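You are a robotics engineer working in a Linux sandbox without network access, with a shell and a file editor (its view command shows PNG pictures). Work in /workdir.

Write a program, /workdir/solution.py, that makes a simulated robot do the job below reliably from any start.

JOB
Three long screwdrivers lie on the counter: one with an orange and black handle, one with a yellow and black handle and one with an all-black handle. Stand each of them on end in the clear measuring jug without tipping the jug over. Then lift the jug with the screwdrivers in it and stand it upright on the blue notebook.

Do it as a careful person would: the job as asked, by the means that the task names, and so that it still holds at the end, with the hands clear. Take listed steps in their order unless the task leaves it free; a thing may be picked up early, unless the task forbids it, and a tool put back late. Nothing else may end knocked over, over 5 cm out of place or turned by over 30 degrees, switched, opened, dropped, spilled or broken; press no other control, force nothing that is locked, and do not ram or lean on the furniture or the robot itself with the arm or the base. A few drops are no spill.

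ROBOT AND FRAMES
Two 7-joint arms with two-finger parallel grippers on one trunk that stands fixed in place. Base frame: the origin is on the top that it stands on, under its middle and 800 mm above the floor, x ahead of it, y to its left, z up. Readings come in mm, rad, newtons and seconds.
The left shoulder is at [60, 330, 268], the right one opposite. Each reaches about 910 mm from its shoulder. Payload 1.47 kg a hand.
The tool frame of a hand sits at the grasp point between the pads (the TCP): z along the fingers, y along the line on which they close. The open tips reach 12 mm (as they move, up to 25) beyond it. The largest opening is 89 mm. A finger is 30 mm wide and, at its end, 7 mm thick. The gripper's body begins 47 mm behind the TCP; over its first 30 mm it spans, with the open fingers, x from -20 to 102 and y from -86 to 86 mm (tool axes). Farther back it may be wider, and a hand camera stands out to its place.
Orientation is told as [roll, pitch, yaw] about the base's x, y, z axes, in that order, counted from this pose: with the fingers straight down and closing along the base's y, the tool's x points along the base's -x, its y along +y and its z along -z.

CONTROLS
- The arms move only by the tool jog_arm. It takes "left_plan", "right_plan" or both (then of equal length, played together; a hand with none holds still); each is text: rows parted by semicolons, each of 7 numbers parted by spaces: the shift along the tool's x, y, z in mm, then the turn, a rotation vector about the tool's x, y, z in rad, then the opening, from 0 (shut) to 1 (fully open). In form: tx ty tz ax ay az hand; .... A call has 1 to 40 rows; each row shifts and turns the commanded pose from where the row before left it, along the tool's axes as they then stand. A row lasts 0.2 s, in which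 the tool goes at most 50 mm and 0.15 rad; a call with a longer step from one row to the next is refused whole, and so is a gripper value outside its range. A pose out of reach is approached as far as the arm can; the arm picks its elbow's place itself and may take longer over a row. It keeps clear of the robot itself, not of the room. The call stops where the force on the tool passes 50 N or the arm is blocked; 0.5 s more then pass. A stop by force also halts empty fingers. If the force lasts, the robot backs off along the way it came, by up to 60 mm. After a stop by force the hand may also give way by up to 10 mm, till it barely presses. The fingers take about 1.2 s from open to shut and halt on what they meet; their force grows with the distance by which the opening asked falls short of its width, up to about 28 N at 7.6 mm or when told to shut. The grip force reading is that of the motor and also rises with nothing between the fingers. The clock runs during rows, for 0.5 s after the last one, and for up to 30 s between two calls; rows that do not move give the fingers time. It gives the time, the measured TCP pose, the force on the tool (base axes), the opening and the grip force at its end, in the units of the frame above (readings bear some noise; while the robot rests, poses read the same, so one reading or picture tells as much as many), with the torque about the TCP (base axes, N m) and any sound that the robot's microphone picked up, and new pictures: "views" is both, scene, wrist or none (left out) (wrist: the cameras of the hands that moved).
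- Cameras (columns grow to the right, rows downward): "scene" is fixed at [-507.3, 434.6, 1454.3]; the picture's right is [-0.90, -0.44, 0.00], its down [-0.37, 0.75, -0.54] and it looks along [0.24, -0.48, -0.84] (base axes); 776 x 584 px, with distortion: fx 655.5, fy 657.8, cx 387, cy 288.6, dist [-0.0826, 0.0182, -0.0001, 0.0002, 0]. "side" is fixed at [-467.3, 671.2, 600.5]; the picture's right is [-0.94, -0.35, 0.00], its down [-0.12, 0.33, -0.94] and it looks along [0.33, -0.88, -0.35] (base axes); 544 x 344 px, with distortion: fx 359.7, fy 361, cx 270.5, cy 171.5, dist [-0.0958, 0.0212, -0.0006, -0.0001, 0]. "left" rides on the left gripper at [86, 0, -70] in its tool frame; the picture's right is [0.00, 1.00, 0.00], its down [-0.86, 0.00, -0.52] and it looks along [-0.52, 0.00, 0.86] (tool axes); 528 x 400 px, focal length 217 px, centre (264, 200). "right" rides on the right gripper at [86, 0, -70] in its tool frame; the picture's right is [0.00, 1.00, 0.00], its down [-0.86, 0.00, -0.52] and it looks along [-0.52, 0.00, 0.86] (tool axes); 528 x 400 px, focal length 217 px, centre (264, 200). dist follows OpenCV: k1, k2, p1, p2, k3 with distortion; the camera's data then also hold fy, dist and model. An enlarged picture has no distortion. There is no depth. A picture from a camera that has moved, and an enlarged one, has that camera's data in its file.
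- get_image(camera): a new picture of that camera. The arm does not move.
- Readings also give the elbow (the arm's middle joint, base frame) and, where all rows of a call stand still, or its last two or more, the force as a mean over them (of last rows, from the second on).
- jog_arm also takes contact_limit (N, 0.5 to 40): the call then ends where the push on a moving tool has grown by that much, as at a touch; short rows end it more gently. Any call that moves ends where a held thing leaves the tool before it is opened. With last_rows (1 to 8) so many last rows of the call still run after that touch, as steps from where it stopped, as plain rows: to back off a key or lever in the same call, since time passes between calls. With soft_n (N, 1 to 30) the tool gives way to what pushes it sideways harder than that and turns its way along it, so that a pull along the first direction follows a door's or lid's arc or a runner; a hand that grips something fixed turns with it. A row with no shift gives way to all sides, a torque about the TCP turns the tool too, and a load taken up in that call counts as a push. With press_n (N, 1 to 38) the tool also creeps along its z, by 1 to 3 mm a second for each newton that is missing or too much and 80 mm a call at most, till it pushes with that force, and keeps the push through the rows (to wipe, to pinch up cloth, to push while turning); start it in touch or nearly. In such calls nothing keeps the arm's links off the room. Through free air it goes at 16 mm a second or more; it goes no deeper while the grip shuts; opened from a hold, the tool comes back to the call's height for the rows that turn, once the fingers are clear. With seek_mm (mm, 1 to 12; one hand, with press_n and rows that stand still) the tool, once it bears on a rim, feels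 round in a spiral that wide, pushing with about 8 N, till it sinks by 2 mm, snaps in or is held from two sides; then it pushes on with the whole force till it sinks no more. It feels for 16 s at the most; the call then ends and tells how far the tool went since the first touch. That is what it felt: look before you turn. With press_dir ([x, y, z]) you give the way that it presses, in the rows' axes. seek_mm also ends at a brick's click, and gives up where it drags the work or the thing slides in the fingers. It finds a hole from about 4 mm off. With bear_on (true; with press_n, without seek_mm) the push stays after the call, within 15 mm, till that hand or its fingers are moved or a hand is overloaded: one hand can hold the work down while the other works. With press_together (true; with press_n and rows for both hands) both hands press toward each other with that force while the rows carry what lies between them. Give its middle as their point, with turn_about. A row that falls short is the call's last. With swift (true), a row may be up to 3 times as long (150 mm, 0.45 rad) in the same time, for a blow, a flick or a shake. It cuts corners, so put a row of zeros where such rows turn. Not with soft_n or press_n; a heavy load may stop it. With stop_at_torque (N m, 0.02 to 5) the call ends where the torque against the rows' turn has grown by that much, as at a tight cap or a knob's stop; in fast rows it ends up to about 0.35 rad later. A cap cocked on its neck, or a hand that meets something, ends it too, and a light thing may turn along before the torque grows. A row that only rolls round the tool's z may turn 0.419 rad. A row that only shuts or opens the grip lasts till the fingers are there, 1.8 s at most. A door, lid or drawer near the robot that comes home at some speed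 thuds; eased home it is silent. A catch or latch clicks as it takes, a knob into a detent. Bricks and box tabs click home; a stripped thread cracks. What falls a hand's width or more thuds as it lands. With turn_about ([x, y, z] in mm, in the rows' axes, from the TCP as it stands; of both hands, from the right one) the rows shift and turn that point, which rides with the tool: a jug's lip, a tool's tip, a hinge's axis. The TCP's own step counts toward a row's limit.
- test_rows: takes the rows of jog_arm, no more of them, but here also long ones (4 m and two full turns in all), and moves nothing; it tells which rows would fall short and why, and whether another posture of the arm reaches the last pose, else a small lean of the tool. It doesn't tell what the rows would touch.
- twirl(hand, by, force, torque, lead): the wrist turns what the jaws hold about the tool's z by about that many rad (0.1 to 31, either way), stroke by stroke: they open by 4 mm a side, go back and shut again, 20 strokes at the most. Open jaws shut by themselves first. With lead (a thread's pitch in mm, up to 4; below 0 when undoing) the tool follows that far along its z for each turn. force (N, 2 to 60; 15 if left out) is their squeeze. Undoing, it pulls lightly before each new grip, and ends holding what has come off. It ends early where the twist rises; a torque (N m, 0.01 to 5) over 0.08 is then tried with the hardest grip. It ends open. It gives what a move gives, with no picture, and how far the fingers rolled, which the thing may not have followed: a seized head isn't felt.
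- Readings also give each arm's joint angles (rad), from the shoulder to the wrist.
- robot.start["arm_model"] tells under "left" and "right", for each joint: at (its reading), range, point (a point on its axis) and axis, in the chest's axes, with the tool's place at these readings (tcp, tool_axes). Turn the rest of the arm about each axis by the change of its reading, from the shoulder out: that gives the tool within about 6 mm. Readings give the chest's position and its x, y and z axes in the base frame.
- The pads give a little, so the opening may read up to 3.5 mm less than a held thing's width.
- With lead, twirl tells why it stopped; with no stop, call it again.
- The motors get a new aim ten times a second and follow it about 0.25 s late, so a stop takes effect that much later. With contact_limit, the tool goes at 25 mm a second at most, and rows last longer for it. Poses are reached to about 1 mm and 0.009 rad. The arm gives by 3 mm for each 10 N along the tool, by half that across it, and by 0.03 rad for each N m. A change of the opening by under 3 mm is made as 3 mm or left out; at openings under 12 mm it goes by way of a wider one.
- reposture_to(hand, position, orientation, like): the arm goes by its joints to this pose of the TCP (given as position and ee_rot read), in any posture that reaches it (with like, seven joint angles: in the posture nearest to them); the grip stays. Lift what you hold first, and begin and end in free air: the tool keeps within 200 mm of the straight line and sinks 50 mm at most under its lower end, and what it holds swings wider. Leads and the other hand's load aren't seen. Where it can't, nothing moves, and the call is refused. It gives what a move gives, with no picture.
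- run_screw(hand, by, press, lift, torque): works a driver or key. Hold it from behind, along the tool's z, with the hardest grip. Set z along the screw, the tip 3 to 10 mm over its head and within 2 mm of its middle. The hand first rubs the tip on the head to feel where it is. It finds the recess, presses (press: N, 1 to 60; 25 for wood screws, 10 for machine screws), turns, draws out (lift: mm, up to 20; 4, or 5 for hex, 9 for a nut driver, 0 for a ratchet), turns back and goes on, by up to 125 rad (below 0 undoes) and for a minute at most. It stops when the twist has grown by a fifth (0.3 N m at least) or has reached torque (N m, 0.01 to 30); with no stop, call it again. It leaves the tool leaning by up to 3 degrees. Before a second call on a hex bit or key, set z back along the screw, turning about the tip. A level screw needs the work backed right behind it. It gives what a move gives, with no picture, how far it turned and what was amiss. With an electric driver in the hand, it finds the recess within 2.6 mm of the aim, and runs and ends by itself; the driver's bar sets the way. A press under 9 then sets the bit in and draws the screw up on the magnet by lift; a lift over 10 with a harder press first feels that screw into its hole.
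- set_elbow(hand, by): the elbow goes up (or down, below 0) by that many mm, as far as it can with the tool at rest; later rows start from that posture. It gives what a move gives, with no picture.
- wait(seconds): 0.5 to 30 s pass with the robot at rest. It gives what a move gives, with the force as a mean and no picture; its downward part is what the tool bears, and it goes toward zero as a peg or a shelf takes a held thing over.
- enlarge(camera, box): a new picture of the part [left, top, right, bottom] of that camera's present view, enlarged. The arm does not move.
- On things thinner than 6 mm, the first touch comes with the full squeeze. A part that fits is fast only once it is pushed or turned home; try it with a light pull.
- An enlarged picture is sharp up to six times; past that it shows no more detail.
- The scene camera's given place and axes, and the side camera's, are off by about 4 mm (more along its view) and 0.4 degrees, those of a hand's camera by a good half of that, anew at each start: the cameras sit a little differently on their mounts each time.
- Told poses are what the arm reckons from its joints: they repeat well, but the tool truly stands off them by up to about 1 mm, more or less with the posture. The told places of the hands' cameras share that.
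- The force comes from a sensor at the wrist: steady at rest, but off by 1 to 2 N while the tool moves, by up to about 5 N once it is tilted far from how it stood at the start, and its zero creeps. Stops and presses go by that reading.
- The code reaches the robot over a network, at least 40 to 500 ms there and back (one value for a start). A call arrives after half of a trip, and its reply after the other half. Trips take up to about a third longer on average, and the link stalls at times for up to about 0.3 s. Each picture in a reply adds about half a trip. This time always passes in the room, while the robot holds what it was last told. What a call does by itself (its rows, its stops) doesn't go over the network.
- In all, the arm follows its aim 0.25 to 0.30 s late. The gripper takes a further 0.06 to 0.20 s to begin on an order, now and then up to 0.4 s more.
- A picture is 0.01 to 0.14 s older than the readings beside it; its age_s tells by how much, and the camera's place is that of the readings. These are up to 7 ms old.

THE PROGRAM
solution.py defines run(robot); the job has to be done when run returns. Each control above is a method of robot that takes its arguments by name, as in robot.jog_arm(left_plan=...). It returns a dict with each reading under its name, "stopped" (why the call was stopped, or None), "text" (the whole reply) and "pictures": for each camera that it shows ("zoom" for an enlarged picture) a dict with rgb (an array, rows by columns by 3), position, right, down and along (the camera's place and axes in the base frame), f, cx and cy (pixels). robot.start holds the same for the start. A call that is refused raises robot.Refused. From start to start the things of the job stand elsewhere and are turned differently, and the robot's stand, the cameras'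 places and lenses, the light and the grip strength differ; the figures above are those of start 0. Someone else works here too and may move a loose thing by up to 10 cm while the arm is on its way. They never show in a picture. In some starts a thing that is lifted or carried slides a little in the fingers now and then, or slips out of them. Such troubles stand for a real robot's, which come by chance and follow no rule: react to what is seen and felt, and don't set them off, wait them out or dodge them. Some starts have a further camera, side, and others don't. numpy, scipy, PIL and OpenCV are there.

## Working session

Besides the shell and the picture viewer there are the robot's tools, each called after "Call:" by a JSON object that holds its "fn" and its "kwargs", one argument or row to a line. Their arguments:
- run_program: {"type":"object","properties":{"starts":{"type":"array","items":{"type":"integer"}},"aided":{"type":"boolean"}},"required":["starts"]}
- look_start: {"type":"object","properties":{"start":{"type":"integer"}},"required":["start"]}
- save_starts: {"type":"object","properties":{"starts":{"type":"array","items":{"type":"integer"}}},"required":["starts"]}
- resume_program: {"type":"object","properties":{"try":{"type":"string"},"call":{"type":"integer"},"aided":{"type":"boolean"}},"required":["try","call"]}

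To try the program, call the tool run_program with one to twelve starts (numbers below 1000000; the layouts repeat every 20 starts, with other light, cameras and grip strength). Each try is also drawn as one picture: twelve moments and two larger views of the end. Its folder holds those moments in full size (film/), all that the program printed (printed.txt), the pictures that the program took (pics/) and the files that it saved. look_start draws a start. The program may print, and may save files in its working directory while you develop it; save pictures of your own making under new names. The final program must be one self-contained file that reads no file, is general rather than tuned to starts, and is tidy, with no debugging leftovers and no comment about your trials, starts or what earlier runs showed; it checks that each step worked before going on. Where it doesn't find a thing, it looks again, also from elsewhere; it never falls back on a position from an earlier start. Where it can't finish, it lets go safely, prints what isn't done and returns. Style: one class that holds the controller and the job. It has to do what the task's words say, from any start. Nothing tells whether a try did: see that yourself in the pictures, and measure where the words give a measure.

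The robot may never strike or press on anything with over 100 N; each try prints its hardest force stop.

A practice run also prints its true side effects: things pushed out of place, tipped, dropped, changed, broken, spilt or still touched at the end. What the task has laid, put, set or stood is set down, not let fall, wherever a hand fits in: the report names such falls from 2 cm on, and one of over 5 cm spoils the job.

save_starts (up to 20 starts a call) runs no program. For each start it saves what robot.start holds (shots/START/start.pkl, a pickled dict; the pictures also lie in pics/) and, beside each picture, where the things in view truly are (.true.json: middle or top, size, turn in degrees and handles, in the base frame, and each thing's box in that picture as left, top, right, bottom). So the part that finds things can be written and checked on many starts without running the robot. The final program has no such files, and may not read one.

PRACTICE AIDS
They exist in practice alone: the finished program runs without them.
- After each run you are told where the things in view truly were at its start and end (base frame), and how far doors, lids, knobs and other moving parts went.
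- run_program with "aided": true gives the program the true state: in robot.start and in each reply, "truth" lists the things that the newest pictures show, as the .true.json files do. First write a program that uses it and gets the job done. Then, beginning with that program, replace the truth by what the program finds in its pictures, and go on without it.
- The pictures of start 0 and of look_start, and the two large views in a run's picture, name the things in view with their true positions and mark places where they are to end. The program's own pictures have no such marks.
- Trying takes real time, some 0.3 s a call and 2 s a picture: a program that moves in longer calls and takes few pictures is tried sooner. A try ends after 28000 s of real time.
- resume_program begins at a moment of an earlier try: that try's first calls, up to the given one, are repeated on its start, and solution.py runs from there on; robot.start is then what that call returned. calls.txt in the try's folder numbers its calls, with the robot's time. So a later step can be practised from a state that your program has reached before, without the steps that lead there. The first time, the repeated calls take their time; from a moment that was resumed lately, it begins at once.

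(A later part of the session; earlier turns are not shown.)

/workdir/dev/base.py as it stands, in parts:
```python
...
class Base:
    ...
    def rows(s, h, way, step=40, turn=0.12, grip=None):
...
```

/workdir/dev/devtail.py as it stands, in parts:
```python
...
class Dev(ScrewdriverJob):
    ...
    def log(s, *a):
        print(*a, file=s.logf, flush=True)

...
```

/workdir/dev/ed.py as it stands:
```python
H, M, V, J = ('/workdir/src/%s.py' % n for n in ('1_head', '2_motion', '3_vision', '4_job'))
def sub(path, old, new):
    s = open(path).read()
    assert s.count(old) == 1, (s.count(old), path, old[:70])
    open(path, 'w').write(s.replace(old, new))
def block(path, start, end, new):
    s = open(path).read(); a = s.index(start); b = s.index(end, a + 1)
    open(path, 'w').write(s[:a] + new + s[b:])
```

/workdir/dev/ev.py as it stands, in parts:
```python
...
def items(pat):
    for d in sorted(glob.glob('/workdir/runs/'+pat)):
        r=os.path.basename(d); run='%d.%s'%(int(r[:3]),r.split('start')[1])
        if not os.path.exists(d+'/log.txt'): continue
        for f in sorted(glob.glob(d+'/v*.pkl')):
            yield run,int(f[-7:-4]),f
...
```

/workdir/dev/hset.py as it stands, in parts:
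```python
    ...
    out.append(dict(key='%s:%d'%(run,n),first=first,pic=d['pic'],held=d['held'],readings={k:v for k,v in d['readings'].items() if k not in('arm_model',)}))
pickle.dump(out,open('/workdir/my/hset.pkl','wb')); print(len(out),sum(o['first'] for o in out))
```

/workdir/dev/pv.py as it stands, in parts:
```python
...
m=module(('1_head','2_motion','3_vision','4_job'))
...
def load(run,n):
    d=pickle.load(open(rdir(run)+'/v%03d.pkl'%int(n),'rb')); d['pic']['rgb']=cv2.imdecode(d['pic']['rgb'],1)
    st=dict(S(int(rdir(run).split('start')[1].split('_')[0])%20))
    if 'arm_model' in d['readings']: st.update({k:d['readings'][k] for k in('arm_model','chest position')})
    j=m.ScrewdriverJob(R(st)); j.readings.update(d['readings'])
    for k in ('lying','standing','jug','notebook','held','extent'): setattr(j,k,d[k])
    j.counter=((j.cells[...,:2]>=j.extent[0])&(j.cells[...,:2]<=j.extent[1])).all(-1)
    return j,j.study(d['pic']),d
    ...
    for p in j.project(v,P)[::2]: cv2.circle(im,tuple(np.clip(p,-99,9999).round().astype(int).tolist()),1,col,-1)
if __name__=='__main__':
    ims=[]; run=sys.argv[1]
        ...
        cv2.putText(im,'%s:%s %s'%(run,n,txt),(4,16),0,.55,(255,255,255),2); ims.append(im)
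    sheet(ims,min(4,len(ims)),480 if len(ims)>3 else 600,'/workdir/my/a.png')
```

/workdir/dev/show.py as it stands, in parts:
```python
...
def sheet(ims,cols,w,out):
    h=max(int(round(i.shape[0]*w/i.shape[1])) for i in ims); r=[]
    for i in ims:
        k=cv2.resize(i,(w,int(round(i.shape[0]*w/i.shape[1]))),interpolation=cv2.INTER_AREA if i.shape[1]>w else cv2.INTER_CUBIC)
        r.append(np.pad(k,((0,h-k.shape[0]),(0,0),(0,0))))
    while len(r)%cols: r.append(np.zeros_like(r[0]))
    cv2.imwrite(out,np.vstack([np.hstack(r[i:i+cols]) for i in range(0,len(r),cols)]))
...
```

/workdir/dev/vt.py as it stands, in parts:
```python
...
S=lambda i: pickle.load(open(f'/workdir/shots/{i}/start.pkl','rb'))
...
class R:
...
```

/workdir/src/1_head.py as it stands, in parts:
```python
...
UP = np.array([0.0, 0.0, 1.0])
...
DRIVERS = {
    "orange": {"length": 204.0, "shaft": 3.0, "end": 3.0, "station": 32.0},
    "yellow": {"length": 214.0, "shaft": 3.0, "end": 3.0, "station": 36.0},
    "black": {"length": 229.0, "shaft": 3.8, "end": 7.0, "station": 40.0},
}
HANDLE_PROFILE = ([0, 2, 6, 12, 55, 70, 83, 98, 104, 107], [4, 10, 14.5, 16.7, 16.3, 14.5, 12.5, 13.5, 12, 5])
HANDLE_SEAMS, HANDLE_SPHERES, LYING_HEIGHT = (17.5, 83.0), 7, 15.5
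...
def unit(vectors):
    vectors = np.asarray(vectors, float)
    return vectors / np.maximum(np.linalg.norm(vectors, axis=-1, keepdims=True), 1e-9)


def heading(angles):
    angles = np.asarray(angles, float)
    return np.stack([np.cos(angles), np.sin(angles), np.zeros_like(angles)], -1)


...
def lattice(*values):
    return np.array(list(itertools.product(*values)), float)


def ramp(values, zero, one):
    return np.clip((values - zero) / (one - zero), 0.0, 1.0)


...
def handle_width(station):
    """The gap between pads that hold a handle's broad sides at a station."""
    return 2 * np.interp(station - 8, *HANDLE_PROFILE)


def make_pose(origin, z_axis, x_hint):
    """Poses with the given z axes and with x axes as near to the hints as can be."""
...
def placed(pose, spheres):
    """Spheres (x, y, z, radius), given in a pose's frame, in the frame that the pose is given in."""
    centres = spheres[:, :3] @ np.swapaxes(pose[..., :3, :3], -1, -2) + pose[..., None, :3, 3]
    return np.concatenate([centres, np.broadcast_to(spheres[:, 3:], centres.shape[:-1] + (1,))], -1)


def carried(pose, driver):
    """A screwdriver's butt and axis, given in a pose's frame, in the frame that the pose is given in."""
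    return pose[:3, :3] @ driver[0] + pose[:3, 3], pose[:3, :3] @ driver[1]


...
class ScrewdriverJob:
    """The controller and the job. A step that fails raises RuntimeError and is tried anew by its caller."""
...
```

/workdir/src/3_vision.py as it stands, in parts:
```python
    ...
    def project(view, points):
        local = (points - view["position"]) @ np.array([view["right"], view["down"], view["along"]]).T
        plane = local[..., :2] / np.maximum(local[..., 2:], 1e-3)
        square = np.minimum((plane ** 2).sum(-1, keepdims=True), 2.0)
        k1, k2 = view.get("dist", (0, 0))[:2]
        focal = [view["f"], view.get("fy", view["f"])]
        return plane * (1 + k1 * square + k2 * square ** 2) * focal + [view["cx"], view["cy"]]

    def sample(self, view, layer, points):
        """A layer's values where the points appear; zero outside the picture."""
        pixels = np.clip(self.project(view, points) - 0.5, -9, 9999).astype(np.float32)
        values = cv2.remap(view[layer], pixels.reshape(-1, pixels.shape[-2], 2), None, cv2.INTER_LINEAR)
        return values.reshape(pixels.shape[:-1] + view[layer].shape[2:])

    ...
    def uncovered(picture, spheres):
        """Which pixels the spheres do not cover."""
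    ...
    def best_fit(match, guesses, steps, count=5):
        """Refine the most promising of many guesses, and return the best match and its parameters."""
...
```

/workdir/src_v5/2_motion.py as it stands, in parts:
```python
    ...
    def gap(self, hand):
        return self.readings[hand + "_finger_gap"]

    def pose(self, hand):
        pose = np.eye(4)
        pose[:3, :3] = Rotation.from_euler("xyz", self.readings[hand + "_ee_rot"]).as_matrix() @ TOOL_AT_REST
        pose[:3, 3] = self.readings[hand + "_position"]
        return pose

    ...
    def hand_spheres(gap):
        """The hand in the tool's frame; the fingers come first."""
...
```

```bash
cd /workdir; cat > dev/hm.py <<'E'
from pv import *
import importlib
G=m.__dict__; globals().update({k:v for k,v in G.items() if not k.startswith('__') and k not in('run',)})
SET=pickle.load(open('/workdir/my/hset.pkl','rb')); BY={o['key']:o for o in SET}
J=m.ScrewdriverJob(R(dict(S(0))))
def get(o):
    J.readings.update(o['readings']); J.held=o['held']; p={**o['pic'],'rgb':cv2.imdecode(o['pic']['rgb'],1)}
    p['logs']=np.log(cv2.GaussianBlur(p['rgb'].astype(np.float32),(0,0),.6)+4)
    return p
def tip(n,d): return d[0]+DRIVERS[n]['length']*d[1]
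def slant(d): return np.degrees(np.arctan2(d[1][0],d[1][2]))
def outline(v,n,d,g=1):
    b,a=carried(J.pose(J.held[0]),d); F=make_pose(b,a,v['position']-b)[:3,:3].T; aw,_,al=F@(v['position']-b)
    s=np.r_[0:107:.2]; r=ndimage.gaussian_filter1d(np.interp(s,*HANDLE_PROFILE),4,mode='nearest')*g; sl=np.gradient(r,s)
    s2=np.r_[110:170:3]; s,r,sl=np.r_[s,s2],np.r_[r,s2*0+DRIVERS[n]['shaft']],np.r_[sl,s2*0]
    c=(r+sl*(al-s))/aw; k=np.abs(c)<1; P=[heading(sd*np.arccos(c[k]))*r[k,None]+s[k,None]*UP for sd in(1,-1)]
    if n!='black': P+=[heading(np.linspace(-.8,.8,9))*np.interp(t,*HANDLE_PROFILE)*g+t*UP for t in HANDLE_SEAMS]
    return J.project(v,b+np.vstack(P)@F)
def panel(o,v,fits,txt,z=2):
    im=(255*(v['rgb'][...,::-1]/255.)**.7).astype(np.uint8); im=cv2.resize(im,None,fx=z,fy=z,interpolation=cv2.INTER_CUBIC); h,n,_=o['held']
    for d,col in zip(fits,[(0,255,0),(255,0,255)]):
        for p in outline(v,n,d,np.clip(J.gap(h)/handle_width(-o['held'][2][0]@o['held'][2][1]),.89,1))[::2]*z: cv2.circle(im,tuple(np.clip(p,-9,9999).astype(int).tolist()),1,col,-1)
    im=im[20*z:350*z,190*z:338*z].copy(); cv2.putText(im,o['key'],(4,20),0,.7,(255,255,255),2); cv2.putText(im,txt,(4,44),0,.7,(255,255,0),2); return im
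if __name__=='__main__':
    ims=[]
    for k in sys.argv[1:]:
        o=BY[k]; v=get(o); ims.append(panel(o,v,[o['held'][2]],'%.0f g%.1f'%(slant(o['held'][2]),J.gap(o['held'][0])),3))
    sheet(ims,6,300,'/workdir/my/a.png')
E
cd dev; python - <<'E'
from hm import *
import collections
c=collections.defaultdict(list)
for o in SET:
    if o['first']: c[o['held'][1],round(slant(o['held'][2]))].append(o['key'])
for k in sorted(c): print(k,len(c[k]),c[k][-3:])
E
```

```text
('black', 42) 2 ['13.23:17', '19.43:47']
('black', 52) 1 ['17.37:258']
('black', 62) 18 ['19.46:117', '19.48:18', '19.51:96']
('black', 72) 13 ['17.37:278', '19.40:19', '19.47:47']
('black', 81) 6 ['17.37:199', '17.37:298', '19.41:196']
('black', 90) 4 ['17.38:18', '19.49:17', '19.50:86']
('black', 105) 1 ['17.30:82']
('black', 120) 1 ['19.44:59']
('orange', 62) 4 ['17.28:68', '17.33:107', '19.50:20']
('orange', 72) 16 ['19.47:132', '19.49:111', '19.51:55']
('orange', 81) 6 ['19.45:81', '19.47:110', '19.48:88']
('orange', 90) 5 ['17.38:75', '19.44:96', '19.44:116']
('orange', 105) 2 ['13.36:88', '19.46:148']
('orange', 120) 1 ['13.26:115']
('yellow', 52) 2 ['17.33:45', '17.37:166']
('yellow', 62) 10 ['19.44:18', '19.45:18', '19.51:19']
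('yellow', 72) 8 ['19.46:187', '19.47:78', '19.49:71']
('yellow', 81) 4 ['17.29:56', '19.40:50', '19.49:50']
('yellow', 90) 4 ['17.22:20', '17.30:52', '19.42:48']
('yellow', 105) 4 ['13.26:20', '19.48:52', '19.50:52']
('yellow', 120) 7 ['19.43:19', '19.46:36', '19.47:19']
```

```bash
cd /workdir/dev; python hm.py 19.43:47 19.51:96 19.49:17 19.44:59 19.50:20 19.49:111 19.44:116 19.46:148 19.45:18 19.42:48 19.50:52 19.43:19; python -c "
import cv2;a=cv2.imread('/workdir/my/a.png');print(a.shape)"
```

```text
(1338, 1800, 3)
```

View /workdir/my/a.png

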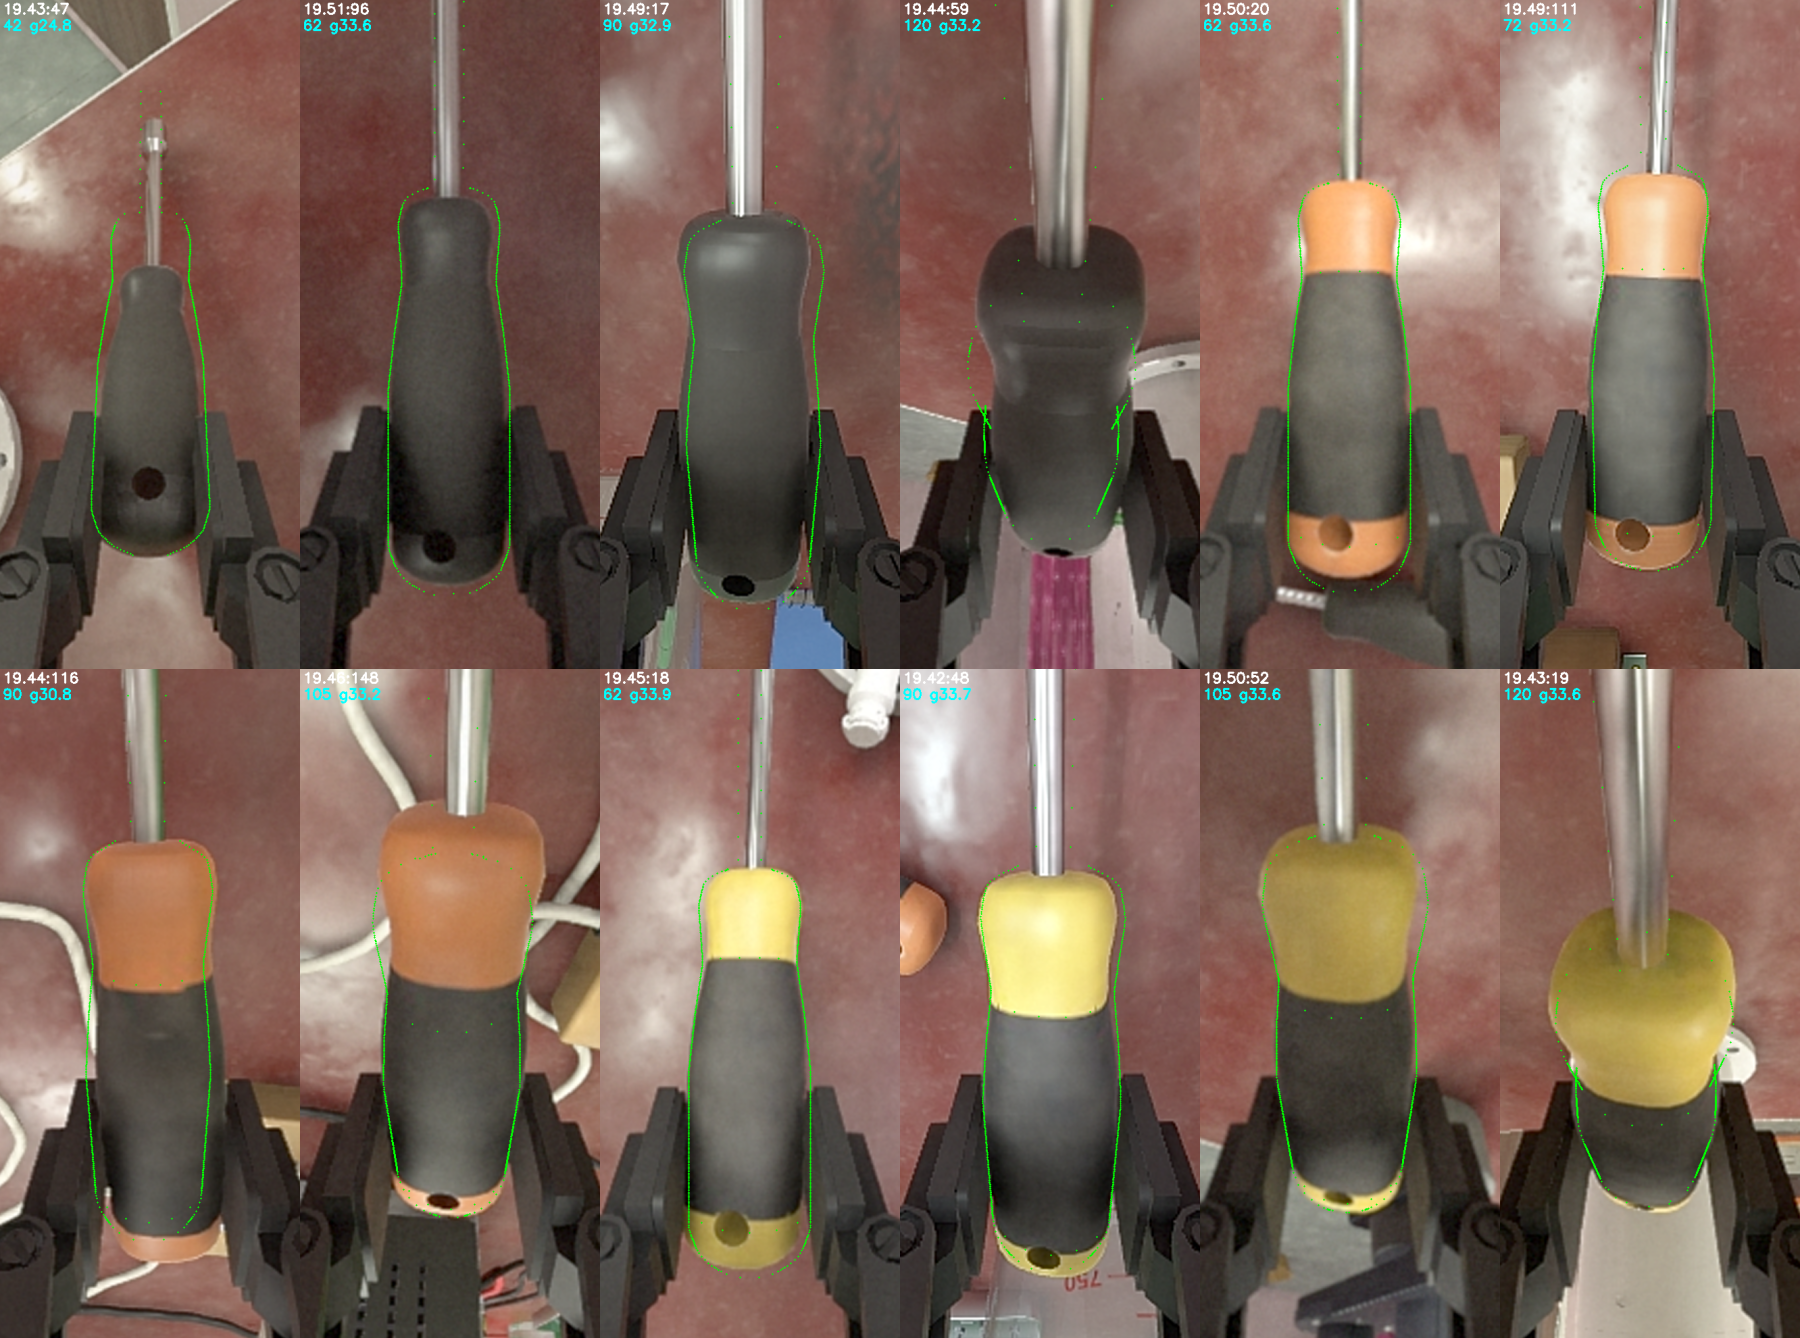

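```bash
cd /workdir/dev; cat > hn.py <<'E'
from hm import *
P=dict(prior=.1,quiet=.5,near=.7,lo=.1,hi=.5,floor=.3,shaftw=1)
def parts(self, view, name, butts, axes, girth=1.0):
    frames = make_pose(butts, axes, view["position"] - butts)[:, :3, :3].swapaxes(1, 2)
    away, _, along = (frames @ (view["position"] - butts)[..., None]).swapaxes(0, 1)
    def radius(stations): return np.interp(stations, *HANDLE_PROFILE, right=DRIVERS[name]["shaft"] / girth) * girth
    def read(layer, points): return self.sample(view, layer, butts[:, None] + points @ frames)
    def share(values, weights): return ((values*weights).sum(1)+.4*.5)/(weights.sum(1)+.5)
    def edge(points, normals, weights=1.0):
        a,b,c,d=(read('logs',points+reach*normals) for reach in (-2,-P['near'],P['near'],2))
        step=lambda p,q: ramp(np.abs(p-q).max(-1),P['lo'],P['hi'])
        return share(.5*(step(a,d)+step(b,c))*(1-P['quiet']*step(c,d)), read('seen',points)*weights)
    def sides(stations):
        stations,side=lattice(stations,(-1,1)).T
        cos=(radius(stations)+(radius(stations+1)-radius(stations-1))/2*(along-stations))/away
        outward=heading(side*np.arccos(np.clip(cos,-1,1)))
        return edge(outward*radius(stations)[:,None]+stations[:,None]*UP,outward,ramp(np.abs(cos),1,.7))
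    def end(stations,offsets,sign):
        stations,front=lattice(stations,(-1,1)).T; offsets=np.array(offsets)[:,None]
        sq=radius(stations)**2-offsets**2; depth=front*np.sqrt(np.abs(sq))
        ang=np.where(sq>0,sign*np.arctan2(stations-along[...,None],away[...,None]-depth),-9)
        k=ang.argmax(-1); ang=sign*ang.max(-1)
        pts=np.stack([depth[np.arange(len(offsets)),k],offsets.T+0*k,stations[k]],-1)
        return edge(pts,sign*np.stack([np.sin(ang),0*ang,np.cos(ang)],-1))
    def seam(station,sign):
        pts=heading(np.linspace(-.7,.7,5))*radius(station)+station*UP
        shift=np.hypot(away,along-station)[...,None]/away[...,None]*UP*sign
        gold=lambda r: read('logs',pts+r*shift)@[0,1,-1]
        return np.mean([ramp(gold(r)-gold(-r),.05,.35) for r in (P['near'],2)],(0,2))
    out=[end((0,1,2,4,6,9,12,20),(-8,-4,0,4,8),-1),end((98,101,104,105,106,106.5),(-9,-6.5,6.5,9),1),sides(np.r_[25:81:8]),sides((86,91,96,100)),sides(np.r_[112:150:7])]
    if name!='black': out+=[seam(HANDLE_SEAMS[0],-1),seam(HANDLE_SEAMS[1],1)]
    return np.array(out)
def find(self,view,detail=False):
    hand, name, (butt, axis) = self.held
    tool, across = self.pose(hand), np.cross([0, 1, 0], axis)
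    grip = butt - (butt @ axis) * axis
    girth = np.clip(self.gap(hand) / handle_width(-butt @ axis), 0.89, 1.0)
    view={**view,'seen':self.uncovered(view,placed(tool,self.hand_spheres(self.gap(hand))-[0,0,0,3]))}
    def poses(rows):
        axes = np.cos(rows[..., 2:3]) * axis + np.sin(rows[..., 2:3]) * across
        return grip + rows[..., 1:2] * across + (butt @ axis + rows[..., :1]) * axes, axes
    def pp(rows):
        butts, axes = poses(rows)
        butts = (butts + rows[:, 3:4] * [0, 1, 0]) @ tool[:3, :3].T + tool[:3, 3]
        axes = unit(axes + rows[:, 4:] * [0, 1, 0]) @ tool[:3, :3].T
        return parts(self,view, name, butts, axes, girth)
    def match(rows):
        change = np.minimum(np.linalg.norm(rows[:, :3] / [25, 16, 0.35], axis=1), 1)
        return np.exp(np.log(P['floor']+pp(rows)).mean(0))-P['floor'] - P['prior'] * change
    guesses = lattice(np.r_[-30:31:3], np.r_[-12:13:4], np.r_[-0.6:0.61:0.1], (-2.5, 0, 2.5), [0])
    score, row = self.best_fit(match, guesses, (2, 2, 0.04, 1, 0.015), 8)
    b,a=poses(row)
    return score,(b,a),row,pp(row[None])[:,0],(b+row[3]*np.array([0,1,0]),unit(a+row[4]*np.array([0,1,0])))
if __name__=='__main__':
    ims=[]
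    for k in sys.argv[1:]:
        o=BY[k]; v=get(o); t=time.time(); s,d,row,p,full=find(J,v); n=o['held'][1]
        print(k,n,'%.2f'%s,'slant %.0f->%.0f'%(slant(o['held'][2]),slant(d)),'tip %.0f'%np.linalg.norm(tip(n,d)-tip(n,o['held'][2])),row,p,'%.1fs'%(time.time()-t))
        ims.append(panel(o,v,[full],'%.2f %.0f'%(s,slant(d)),2))
    sheet(ims,min(len(ims),7),230,'/workdir/my/a.png')
E
python hn.py 19.43:47 19.51:96 19.44:59 19.46:148 19.43:19 19.41:17 19.41:21 19.46:36 19.46:46 19.47:19 17.33:110 18.37:81 18.24:65 13.23:17 2>&1 | tail -20
```

```text
19.43:47 black 0.57 slant 42->24 tip 73 [-1.28 -4.65 -0.31 -1.    0.01] [0.95 0.52 0.67 0.56 0.7 ] 1.1s
19.51:96 black 0.76 slant 62->58 tip 19 [ 0.28 -5.38 -0.07 -0.06 -0.01] [0.91 0.74 0.74 0.7  0.94] 1.1s
19.44:59 black 0.76 slant 120->109 tip 34 [ 6.48  0.8  -0.19  3.44 -0.02] [0.71 0.93 0.81 0.83 0.85] 1.0s
19.46:148 orange 0.69 slant 105->104 tip 9 [ 8.39  0.   -0.01 -1.42  0.03] [0.74 0.57 0.84 0.8  0.93 0.52 0.72] 1.2s
19.43:19 yellow 0.73 slant 120->119 tip 6 [ 4.53 -0.18 -0.02  0.55 -0.01] [0.78 0.93 0.63 0.85 0.85 0.45 0.86] 1.2s
19.41:17 yellow 0.67 slant 120->118 tip 10 [-4.73 -4.82 -0.03 -0.72  0.  ] [0.83 0.93 0.55 0.84 0.75 0.47 0.66] 1.2s
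19.41:21 yellow 0.53 slant 85->90 tip 12 [ 1.1  -2.01  0.08 -0.03 -0.02] [0.67 0.93 0.49 0.79 0.85 0.   0.61] 1.2s
19.46:36 yellow 0.71 slant 120->118 tip 7 [ 3.99  1.06 -0.04  3.27 -0.03] [0.63 0.8  0.65 0.82 0.86 0.56 0.89] 1.3s
19.46:46 yellow 0.62 slant 135->116 tip 69 [  4.92 -12.08  -0.34   0.6    0.  ] [0.83 0.81 0.77 0.83 0.66 0.42 0.81] 1.2s
19.47:19 yellow 0.51 slant 120->120 tip 7 [ 7.29 -0.94 -0.    2.92 -0.04] [0.48 0.86 0.35 0.76 0.88 0.1  0.7 ] 1.2s
Traceback (most recent call last):
  File "/workdir/dev/hn.py", line 57, in <module>
    o=BY[k]; v=get(o); t=time.time(); s,d,row,p,full=find(J,v); n=o['held'][1]
      ~~^^^
KeyError: '17.33:110'
```

```bash
cd /workdir/dev; cat > hev.py <<'E'
from hn import *
from multiprocessing import Pool
for a in sys.argv[2:]:
    k,x=a.split('='); P[k]=float(x)
def one(i):
    o=SET[i]; v=get(o); h,n,d0=o['held']; s,d,row,p,full=find(J,v); rng=np.random.default_rng(i)
    b,a=d; ac=np.cross([0,1,0],a); g=b-(b@a)*a; ds,dz,dp=rng.choice([-1,1],3)*rng.uniform(.3,1,3)*[16,6,.3]
    A=np.cos(dp)*a+np.sin(dp)*ac; J.held=(h,n,(g+dz*ac+(b@a+ds)*A,A)); s2,d2,_,p2,_=find(J,v)
    return dict(key=o['key'],first=o['first'],n=n,s=s,sl0=slant(d0),sl=slant(d),tip=np.linalg.norm(tip(n,d)-tip(n,d0)),row=row,p=p,s2=s2,back=np.linalg.norm(tip(n,d2)-tip(n,d)),pert=np.linalg.norm(tip(n,J.held[2])-tip(n,d)),gap=J.gap(h))
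if __name__=='__main__':
    idx=[i for i,o in enumerate(SET) if o['held'][2][1][0]>0 and (o['first'] or sys.argv[1]=='all')]
    with Pool(2) as pool: r=pool.map(one,idx)
    pickle.dump(r,open('/workdir/my/hev.pkl','wb')); q=[10,50,90,97,100]
    for f in (True,False):
      for blk in (False,True):
        x=[e for e in r if e['first']==f and (e['n']=='black')==blk]
        if x: print('first' if f else 'later','black' if blk else 'colour',len(x),'score',np.percentile([e['s'] for e in x],[0,3,10,50]),'tip',np.percentile([e['tip'] for e in x],q).round(),'back',np.percentile([e['back'] for e in x],q).round(),'dslant',np.percentile([e['sl']-e['sl0'] for e in x],[3,10,50,90,97]).round(),'s2',np.percentile([e['s2'] for e in x],[0,3,10,50]))
    for e in r:
        if e['s']<.5 or e['tip']>40 or e['back']>25: print(e['key'],e['n'],int(e['first']),'%.2f %.0f->%.0f tip %.0f | %.2f back %.0f of %.0f gap %.0f'%(e['s'],e['sl0'],e['sl'],e['tip'],e['s2'],e['back'],e['pert'],e['gap']),e['row'][:2].round(),e['p'])
E
OMP_NUM_THREADS=1 OPENBLAS_NUM_THREADS=1 timeout 570 python hev.py first
```

```text
first colour 73 score [0.51 0.56 0.61 0.7 ] tip [ 2.  5. 11. 14. 82.] back [ 0.  2. 14. 18. 99.] dslant [-3. -2. -1.  2.  4.] s2 [0.51 0.54 0.58 0.65]
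first black 46 score [0.35 0.56 0.66 0.75] tip [  6.  15.  32.  73. 101.] back [ 1.  6. 26. 54. 89.] dslant [-18.  -8.  -4.  -1.   1.] s2 [0.48 0.56 0.61 0.71]
13.23:17 black 1 0.55 42->25 tip 65 | 0.55 back 12 of 68 gap 30 [-3.  1.] [0.88 0.5  0.63 0.55 0.68]
17.33:107 orange 1 0.55 62->38 tip 82 | 0.59 back 0 of 38 gap 30 [-1. -5.] [0.78 0.81 0.61 0.57 0.61 0.64 0.55]
17.37:101 black 1 0.35 81->111 tip 101 | 0.48 back 89 of 30 gap 34 [ 30. -10.] [0.58 0.5  0.34 0.4  0.47]
17.37:144 black 1 0.69 72->68 tip 13 | 0.66 back 27 of 53 gap 30 [-1.  3.] [0.83 0.7  0.73 0.73 0.59]
17.37:199 black 1 0.67 81->78 tip 9 | 0.63 back 57 of 28 gap 30 [3. 3.] [0.77 0.56 0.79 0.81 0.58]
17.38:18 black 1 0.75 90->87 tip 19 | 0.72 back 48 of 51 gap 34 [-5. -7.] [0.87 0.93 0.68 0.79 0.75]
17.39:49 black 1 0.75 62->61 tip 5 | 0.71 back 41 of 56 gap 34 [-4.  0.] [0.75 0.82 0.73 0.67 0.85]
19.40:19 black 1 0.67 72->49 tip 74 | 0.70 back 6 of 27 gap 32 [6. 4.] [0.72 0.84 0.83 0.68 0.8 ]
19.43:47 black 1 0.57 42->24 tip 73 | 0.60 back 4 of 44 gap 25 [-1. -5.] [0.95 0.52 0.67 0.56 0.7 ]
19.46:117 black 1 0.75 62->59 tip 9 | 0.72 back 26 of 24 gap 33 [6. 4.] [0.91 0.81 0.72 0.7  0.82]
19.47:19 yellow 1 0.51 120->120 tip 7 | 0.51 back 99 of 18 gap 28 [ 7. -1.] [0.48 0.86 0.35 0.76 0.88 0.1  0.7 ]
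```

```bash
cd /workdir/dev; python - <<'E'
from ed import *
f='hn.py'
sub(f,"""        return share(.5*(step(a,d)+step(b,c))*(1-P['quiet']*step(c,d)), read('seen',points)*weights)""",
"""        wide,fine=np.abs(a-d).max(-1),np.abs(b-c).max(-1)
        return share(.5*(ramp(wide,P['lo'],P['hi'])+np.minimum(fine/(P['k']*np.maximum(wide,fine)+P['c']),1.2))*(1-P['quiet']*step(e,d)), read('seen',points)*weights)""")
sub(f,"""a,b,c,d=(read('logs',points+reach*normals) for reach in (-2,-P['near'],P['near'],2))""","""a,b,c,e,d=(read('logs',points+reach*normals) for reach in (-2,-P['fine'],P['fine'],P['near'],2))""")
sub(f,"floor=.3,shaftw=1)","floor=.3,shaftw=1,fine=.35,k=.6,c=.1,rb=3.8,rc=3.0,g=1)")
sub(f,"""right=DRIVERS[name]["shaft"] / girth) * girth""","""right=P['rb' if name=='black' else 'rc'] / girth/P['g']) * girth*P['g']""")
sub(f,"    return np.array(out)","    return np.array(out+[out[4]]*int(P['shaftw']-1))")
sub('hev.py',"    for e in r:\n","    for e in r*int(P.get('v',0)):\n")
sub('hev.py',"or sys.argv[1]=='all')]","or sys.argv[1]=='all') and (sys.argv[1]!='black' or o['held'][1]=='black')]")
E
export OMP_NUM_THREADS=1 OPENBLAS_NUM_THREADS=1; for a in rb=3.8 rb=3.5 rb=3.2 "rb=3.5 g=.96" "rb=3.5 shaftw=2"; do echo $a; timeout 200 python hev.py black $a; done
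```

```text
rb=3.8
first black 46 score [0.39 0.51 0.61 0.67] tip [  4.  12.  28.  66. 115.] back [ 0.  6. 24. 43. 63.] dslant [-15.  -7.  -3.  -1.   1.] s2 [0.48 0.53 0.56 0.62]
rb=3.5
first black 46 score [0.37 0.5  0.62 0.66] tip [ 4.  9. 23. 65. 94.] back [  2.   7.  39.  47. 107.] dslant [-13.  -6.  -2.   0.   2.] s2 [0.48 0.53 0.57 0.61]
rb=3.2
first black 46 score [0.37 0.49 0.62 0.66] tip [ 3. 10. 31. 67. 93.] back [  0.   7.  27.  37. 108.] dslant [-13.  -7.  -2.   0.   1.] s2 [0.48 0.52 0.56 0.61]
rb=3.5 g=.96
first black 46 score [0.38 0.5  0.6  0.66] tip [ 3.  6. 18. 78. 92.] back [  1.   6.  30.  63. 100.] dslant [-17.  -3.  -1.   2.   5.] s2 [0.49 0.51 0.55 0.62]
rb=3.5 shaftw=2
first black 46 score [0.39 0.49 0.62 0.67] tip [  4.   8.  23.  62. 147.] back [ 1.  6. 39. 47. 64.] dslant [-13.  -5.  -2.   1.   2.] s2 [0.47 0.53 0.57 0.62]
```

```bash
cd /workdir/dev; export OMP_NUM_THREADS=1 OPENBLAS_NUM_THREADS=1; for a in "rb=3.5 g=.97 v=1" "rb=3.5 g=.97 prior=.06 v=1"; do echo $a; timeout 280 python hev.py first $a; done
```

```text
rb=3.5 g=.97 v=1
first colour 73 score [0.47 0.53 0.58 0.65] tip [ 2.  5. 11. 14. 84.] back [ 0.  1. 16. 20. 27.] dslant [-5. -2. -0.  3.  4.] s2 [0.49 0.5  0.52 0.61]
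first black 46 score [0.37 0.5  0.61 0.67] tip [  2.   6.  15.  74. 119.] back [ 1.  6. 36. 63. 76.] dslant [-14.  -4.  -1.   2.   3.] s2 [0.49 0.54 0.56 0.62]
13.23:17 black 1 0.49 42->18 tip 78 | 0.49 back 6 of 68 gap 30 [-1. 13.] [0.84 0.53 0.58 0.57 0.48]
13.23:77 black 1 0.67 62->62 tip 4 | 0.62 back 45 of 40 gap 34 [-3.  1.] [0.73 0.72 0.61 0.69 0.69]
17.33:107 orange 1 0.47 62->37 tip 84 | 0.51 back 1 of 38 gap 30 [ 0. -1.] [0.7  0.68 0.5  0.5  0.5  0.74 0.41]
17.37:101 black 1 0.37 81->117 tip 119 | 0.54 back 72 of 30 gap 34 [ 33. -12.] [0.52 0.45 0.43 0.34 0.62]
17.38:18 black 1 0.66 90->88 tip 12 | 0.66 back 43 of 50 gap 34 [-5. -6.] [0.64 0.85 0.6  0.78 0.69]
17.39:49 black 1 0.63 62->62 tip 4 | 0.62 back 28 of 56 gap 34 [-4.  0.] [0.66 0.7  0.65 0.64 0.61]
19.40:19 black 1 0.63 72->72 tip 2 | 0.57 back 76 of 25 gap 32 [-1. -1.] [0.8  0.71 0.66 0.45 0.61]
19.43:47 black 1 0.52 42->26 tip 67 | 0.56 back 12 of 44 gap 25 [-1. -5.] [0.82 0.5  0.57 0.61 0.56]
19.47:19 yellow 1 0.47 120->82 tip 75 | 0.49 back 0 of 19 gap 28 [26. 10.] [0.53 0.41 0.46 0.76 0.46 0.51 0.95]
19.50:20 orange 1 0.54 62->59 tip 13 | 0.51 back 27 of 39 gap 34 [ 2. -2.] [0.66 0.62 0.55 0.73 0.65 0.53 0.3 ]
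19.51:96 black 1 0.64 62->62 tip 7 | 0.58 back 45 of 55 gap 34 [-1. -6.] [0.67 0.68 0.66 0.65 0.71]
rb=3.5 g=.97 prior=.06 v=1
first colour 73 score [0.51 0.54 0.58 0.66] tip [ 2.  5. 11. 18. 84.] back [ 0.  1. 14. 17. 25.] dslant [-4. -2. -0.  4.  5.] s2 [0.52 0.53 0.56 0.63]
first black 46 score [0.41 0.54 0.62 0.68] tip [  3.   7.  23.  77. 119.] back [ 0.  3. 14. 36. 72.] dslant [-19.  -5.  -1.   2.   5.] s2 [0.53 0.58 0.59 0.65]
13.23:17 black 1 0.53 42->18 tip 78 | 0.53 back 6 of 68 gap 30 [-1. 13.] [0.84 0.53 0.58 0.57 0.48]
17.33:107 orange 1 0.51 62->37 tip 84 | 0.53 back 1 of 38 gap 30 [ 0. -1.] [0.7  0.68 0.5  0.5  0.5  0.74 0.41]
17.37:101 black 1 0.41 81->117 tip 119 | 0.58 back 72 of 30 gap 34 [ 33. -12.] [0.52 0.45 0.43 0.34 0.62]
17.38:18 black 1 0.68 90->88 tip 12 | 0.68 back 43 of 50 gap 34 [-5. -6.] [0.64 0.85 0.6  0.78 0.69]
19.40:19 black 1 0.64 72->57 tip 52 | 0.65 back 1 of 26 gap 32 [3. 0.] [0.77 0.73 0.62 0.65 0.66]
19.43:47 black 1 0.56 42->22 tip 76 | 0.58 back 3 of 44 gap 25 [0. 1.] [0.83 0.52 0.62 0.61 0.54]
19.47:19 yellow 1 0.51 120->82 tip 75 | 0.52 back 0 of 19 gap 28 [26. 10.] [0.53 0.41 0.46 0.76 0.46 0.51 0.95]
19.50:20 orange 1 0.55 62->60 tip 11 | 0.55 back 25 of 39 gap 34 [ 2. -3.] [0.55 0.61 0.54 0.73 0.64 0.57 0.36]
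```

```bash
cd /workdir/dev; python - <<'E'
from ed import *
f='hn.py'
sub(f,"    return np.array(out+","""    st=np.r_[22:79:2]; steps=[np.abs(np.diff(read('logs',heading(t+0*st)*radius(st)[:,None]+st[:,None]*UP),axis=1)).max((1,2)) for t in(-.4,.4)]
    out.append(ramp(np.min(steps,0),P['u1'],P['u0']))
    return np.array(out+""")
sub(f,"P=dict(prior=.1,","P=dict(u0=.2,u1=.5,prior=.06,")
sub(f,"rb=3.8,rc=3.0,g=1)","rb=3.5,rc=3.0,g=.97)")
E
python hn.py 17.33:107 19.40:19 17.37:101 19.47:19 13.23:17 19.41:21 17.38:18 2>&1 | tail -20
```

```text
17.33:107 orange 0.55 slant 62->37 tip 84 [ 0.18 -0.78 -0.44 -0.39  0.04] [0.7  0.69 0.5  0.5  0.5  0.72 0.42 1.  ] 2.1s
19.40:19 black 0.68 slant 72->57 tip 51 [ 3.    0.61 -0.26  0.08 -0.02] [0.77 0.72 0.62 0.65 0.66 1.  ] 1.6s
17.37:101 black 0.48 slant 81->115 tip 113 [ 31.65 -12.25   0.59   3.29   0.02] [0.56 0.53 0.39 0.42 0.44 1.  ] 1.7s
19.47:19 yellow 0.53 slant 120->81 tip 77 [23.92  7.92 -0.68 -2.32  0.02] [0.53 0.37 0.45 0.75 0.42 0.48 0.92 1.  ] 2.0s
13.23:17 black 0.59 slant 42->18 tip 78 [-1.   12.73 -0.42  0.75  0.  ] [0.84 0.53 0.58 0.57 0.48 1.  ] 1.5s
19.41:21 yellow 0.48 slant 85->90 tip 13 [ 1.36 -0.53  0.08  0.23 -0.02] [0.49 0.87 0.4  0.66 0.78 0.   0.58 0.61] 1.9s
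17.38:18 black 0.72 slant 90->88 tip 12 [-4.77 -6.25 -0.03  0.46  0.  ] [0.64 0.85 0.6  0.78 0.69 1.  ] 1.8s
```

View /workdir/my/a.png

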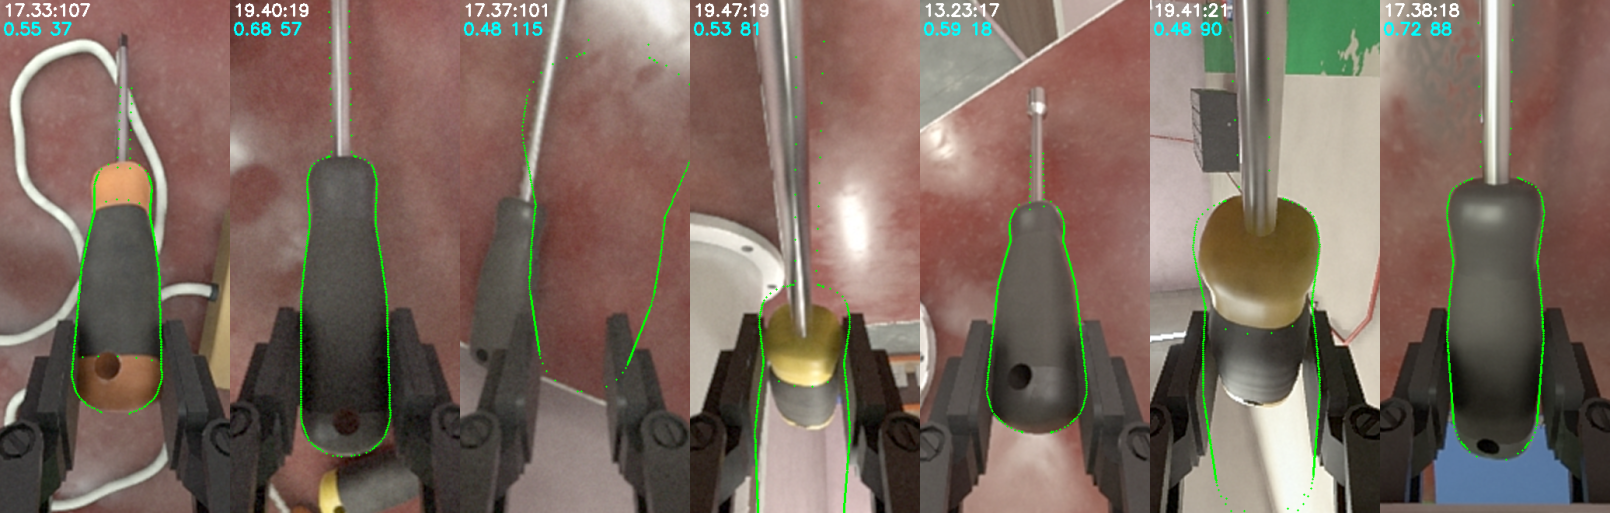

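```bash
cd /workdir/dev; export OMP_NUM_THREADS=1 OPENBLAS_NUM_THREADS=1; python - <<'E'
from hm import *
X=[]
for o in SET:
    h,n,d=o['held']
    if d[1][0]<=0 or slant(d)>112 or (not o['first'] and o['key'].split(':')[0] in('19.41','18.37','18.24','10.3')): continue
    v=get(o); b,a=carried(J.pose(h),d); F=make_pose(b,a,v['position']-b)[:3,:3].T; st=np.r_[28:70:4]
    L=J.sample(v,'logs',(b+(heading(0.*st)*16+st[:,None]*UP)@F)[None])[0]
    X.append([*np.percentile(L.mean(1),[25,50,75]),np.median(L[:,0]-L[:,1]),np.median(L[:,1]-L[:,2]),np.median(v['logs'].mean(-1))])
X=np.array(X); print(len(X)); print(np.percentile(X,[0,1,5,50,95,99,100],axis=0)); print(np.percentile(X[:,1]-X[:,5],[0,1,5,50,95,99,100]))
for k,(x,y) in (('19.47:19',(264,290)),('19.41:21',(264,300)),('17.37:101',(270,150))):
    v=get(BY[k]); print(k,v['logs'][y,x],np.median(v['logs'].mean(-1)))
E
```

```text
291
[[ 2.52  2.61  2.69 -0.07 -0.    3.9 ]
 [ 2.84  2.88  3.07 -0.03  0.02  4.06]
 [ 3.08  3.17  3.28 -0.01  0.03  4.24]
 [ 3.72  3.84  3.99  0.05  0.1   4.53]
 [ 4.35  4.48  4.55  0.2   0.16  5.2 ]
 [ 4.51  4.66  4.73  0.25  0.18  5.33]
 [ 4.71  4.75  4.81  0.55  0.2   5.37]]
[-2.08 -1.98 -1.84 -0.74  0.01  0.11  0.19]
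19.47:19 [4.85 4.8  4.7 ] 4.464379
19.41:21 [5.44 5.42 5.3 ] 4.8434563
17.37:101 [4.57 3.91 3.75] 4.3568406
```

```bash
cd /workdir/dev; export OMP_NUM_THREADS=1 OPENBLAS_NUM_THREADS=1; python - <<'E'
from ed import *
f='hn.py'
block(f,"    st=np.r_[22:79:2]","    return np.array(out+","""    st=np.r_[24:77:6] if name!='black' else np.r_[8:100:10]; L=read('logs',heading(0.*st)*radius(st)[:,None]+st[:,None]*UP)
    out.append((ramp(L.mean(-1)-view['level'],.5,.15)*ramp(np.abs(np.diff(L)).max(-1),.42,.25)).mean(1))
""")
sub(f,"view={**view,","view={**view,'level':np.median(view['logs']),")
sub(f,"+.4*.5)/","+P['hid']*.5)/")
sub(f,"P=dict(","P=dict(hid=.2,mask=3,")
sub(f,"-[0,0,0,3]","-[0,0,0,P['mask']]")
sub(f,""".5*(ramp(wide,P['lo'],P['hi'])+np.minimum(fine/(P['k']*np.maximum(wide,fine)+P['c']),1.2))""","""ramp(wide,P['lo'],P['hi'])*(.4+.6*np.minimum(fine/(P['k']*wide+P['c']),1.2))""")
E
python hn.py 17.33:107 19.40:19 17.37:101 19.47:19 13.23:17 19.41:21 17.38:18; timeout 280 python hev.py first v=1;  timeout 280 python hev.py first v=1 mask=1.5
```

```text
17.33:107 orange 0.51 slant 62->37 tip 84 [ 0.33 -0.4  -0.44 -0.38  0.04] [0.63 0.65 0.45 0.41 0.44 0.73 0.38 1.  ] 1.8s
19.40:19 black 0.62 slant 72->72 tip 2 [-0.75 -0.75 -0.01  0.49 -0.02] [0.79 0.64 0.6  0.35 0.54 0.9 ] 1.6s
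17.37:101 black 0.32 slant 81->117 tip 145 [27.18 16.92  0.62 -2.99 -0.01] [0.02 0.24 0.48 0.32 0.79 0.77] 1.6s
19.47:19 yellow 0.46 slant 120->119 tip 6 [ 5.33 -1.57 -0.02  0.48 -0.02] [0.46 0.54 0.43 0.53 0.62 0.06 0.63 0.74] 1.8s
13.23:17 black 0.52 slant 42->18 tip 78 [-1.   12.64 -0.42  0.46  0.01] [0.79 0.43 0.5  0.48 0.41 1.  ] 1.6s
19.41:21 yellow 0.49 slant 85->90 tip 14 [ 1.33 -1.27  0.09  0.16 -0.02] [0.56 0.82 0.36 0.68 0.67 0.   0.61 0.73] 1.8s
17.38:18 black 0.67 slant 90->89 tip 11 [-4.67 -6.06 -0.02  0.33  0.  ] [0.57 0.82 0.56 0.69 0.62 0.97] 1.5s
first colour 73 score [0.46 0.55 0.57 0.65] tip [ 2.  5. 11. 13. 84.] back [ 0.  1. 13. 18. 25.] dslant [-3. -2. -0.  3.  5.] s2 [0.42 0.53 0.55 0.62]
first black 46 score [0.32 0.53 0.59 0.65] tip [  2.   7.  19.  77. 145.] back [ 1.  5. 32. 56. 74.] dslant [-16.  -4.  -1.   2.   3.] s2 [0.5  0.52 0.57 0.62]
13.23:17 black 1 0.52 42->18 tip 78 | 0.52 back 6 of 68 gap 30 [-1. 13.] [0.79 0.43 0.5  0.48 0.41 1.  ]
13.23:77 black 1 0.67 62->62 tip 4 | 0.63 back 30 of 40 gap 34 [-3.  1.] [0.68 0.66 0.55 0.62 0.63 1.  ]
17.28:68 orange 1 0.58 62->62 tip 1 | 0.56 back 25 of 49 gap 33 [ 0. -1.] [0.48 0.69 0.53 0.56 0.55 0.53 0.47 1.  ]
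17.33:107 orange 1 0.51 62->37 tip 84 | 0.53 back 0 of 38 gap 30 [ 0. -0.] [0.63 0.65 0.45 0.41 0.44 0.73 0.38 1.  ]
17.37:101 black 1 0.32 81->117 tip 145 | 0.50 back 33 of 31 gap 34 [27. 17.] [0.02 0.24 0.48 0.32 0.79 0.77]
17.37:199 black 1 0.59 81->79 tip 4 | 0.58 back 55 of 28 gap 30 [3. 4.] [0.6  0.49 0.56 0.62 0.51 0.96]
17.37:238 black 1 0.58 62->59 tip 9 | 0.53 back 56 of 59 gap 30 [-4.  2.] [0.64 0.64 0.42 0.68 0.4  0.87]
17.38:18 black 1 0.67 90->89 tip 11 | 0.66 back 46 of 50 gap 34 [-5. -6.] [0.57 0.82 0.56 0.69 0.62 0.97]
19.40:19 black 1 0.62 72->72 tip 2 | 0.61 back 74 of 25 gap 32 [-1. -1.] [0.79 0.64 0.6  0.35 0.54 0.9 ]
19.43:47 black 1 0.54 42->22 tip 75 | 0.57 back 4 of 44 gap 25 [0. 1.] [0.81 0.41 0.53 0.53 0.47 1.  ]
19.47:19 yellow 1 0.46 120->119 tip 6 | 0.42 back 0 of 18 gap 28 [ 5. -2.] [0.46 0.54 0.43 0.53 0.62 0.06 0.63 0.74]
first colour 73 score [0.45 0.56 0.57 0.66] tip [ 2.  5. 11. 14. 83.] back [ 0.  1. 13. 18. 21.] dslant [-5. -2. -0.  3.  5.] s2 [0.42 0.53 0.55 0.62]
first black 46 score [0.33 0.53 0.59 0.65] tip [  3.   8.  19.  77. 148.] back [ 1.  5. 33. 51. 89.] dslant [-16.  -5.  -2.   2.   3.] s2 [0.52 0.53 0.57 0.63]
13.23:17 black 1 0.52 42->18 tip 78 | 0.52 back 4 of 68 gap 30 [-1. 13.] [0.79 0.43 0.54 0.48 0.41 1.  ]
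13.23:77 black 1 0.67 62->65 tip 13 | 0.64 back 43 of 40 gap 34 [-4.  1.] [0.7  0.68 0.62 0.54 0.64 1.  ]
17.33:107 orange 1 0.51 62->37 tip 83 | 0.53 back 0 of 38 gap 30 [ 0. -1.] [0.64 0.64 0.45 0.4  0.45 0.72 0.39 1.  ]
17.37:101 black 1 0.33 81->118 tip 148 | 0.53 back 46 of 32 gap 34 [28. 16.] [0.02 0.22 0.52 0.38 0.79 0.75]
17.37:238 black 1 0.60 62->59 tip 10 | 0.55 back 54 of 59 gap 30 [-4.  2.] [0.65 0.64 0.49 0.68 0.41 0.87]
17.38:18 black 1 0.65 90->88 tip 12 | 0.67 back 44 of 51 gap 34 [-5. -6.] [0.59 0.82 0.44 0.7  0.64 0.98]
19.40:19 black 1 0.63 72->70 tip 6 | 0.61 back 89 of 25 gap 32 [-0. -1.] [0.75 0.64 0.65 0.38 0.56 0.9 ]
19.43:47 black 1 0.54 42->22 tip 75 | 0.57 back 4 of 44 gap 25 [0. 1.] [0.81 0.41 0.54 0.53 0.47 1.  ]
19.47:19 yellow 1 0.45 120->119 tip 7 | 0.42 back 3 of 18 gap 28 [ 5. -2.] [0.44 0.55 0.43 0.51 0.61 0.05 0.64 0.78]
```

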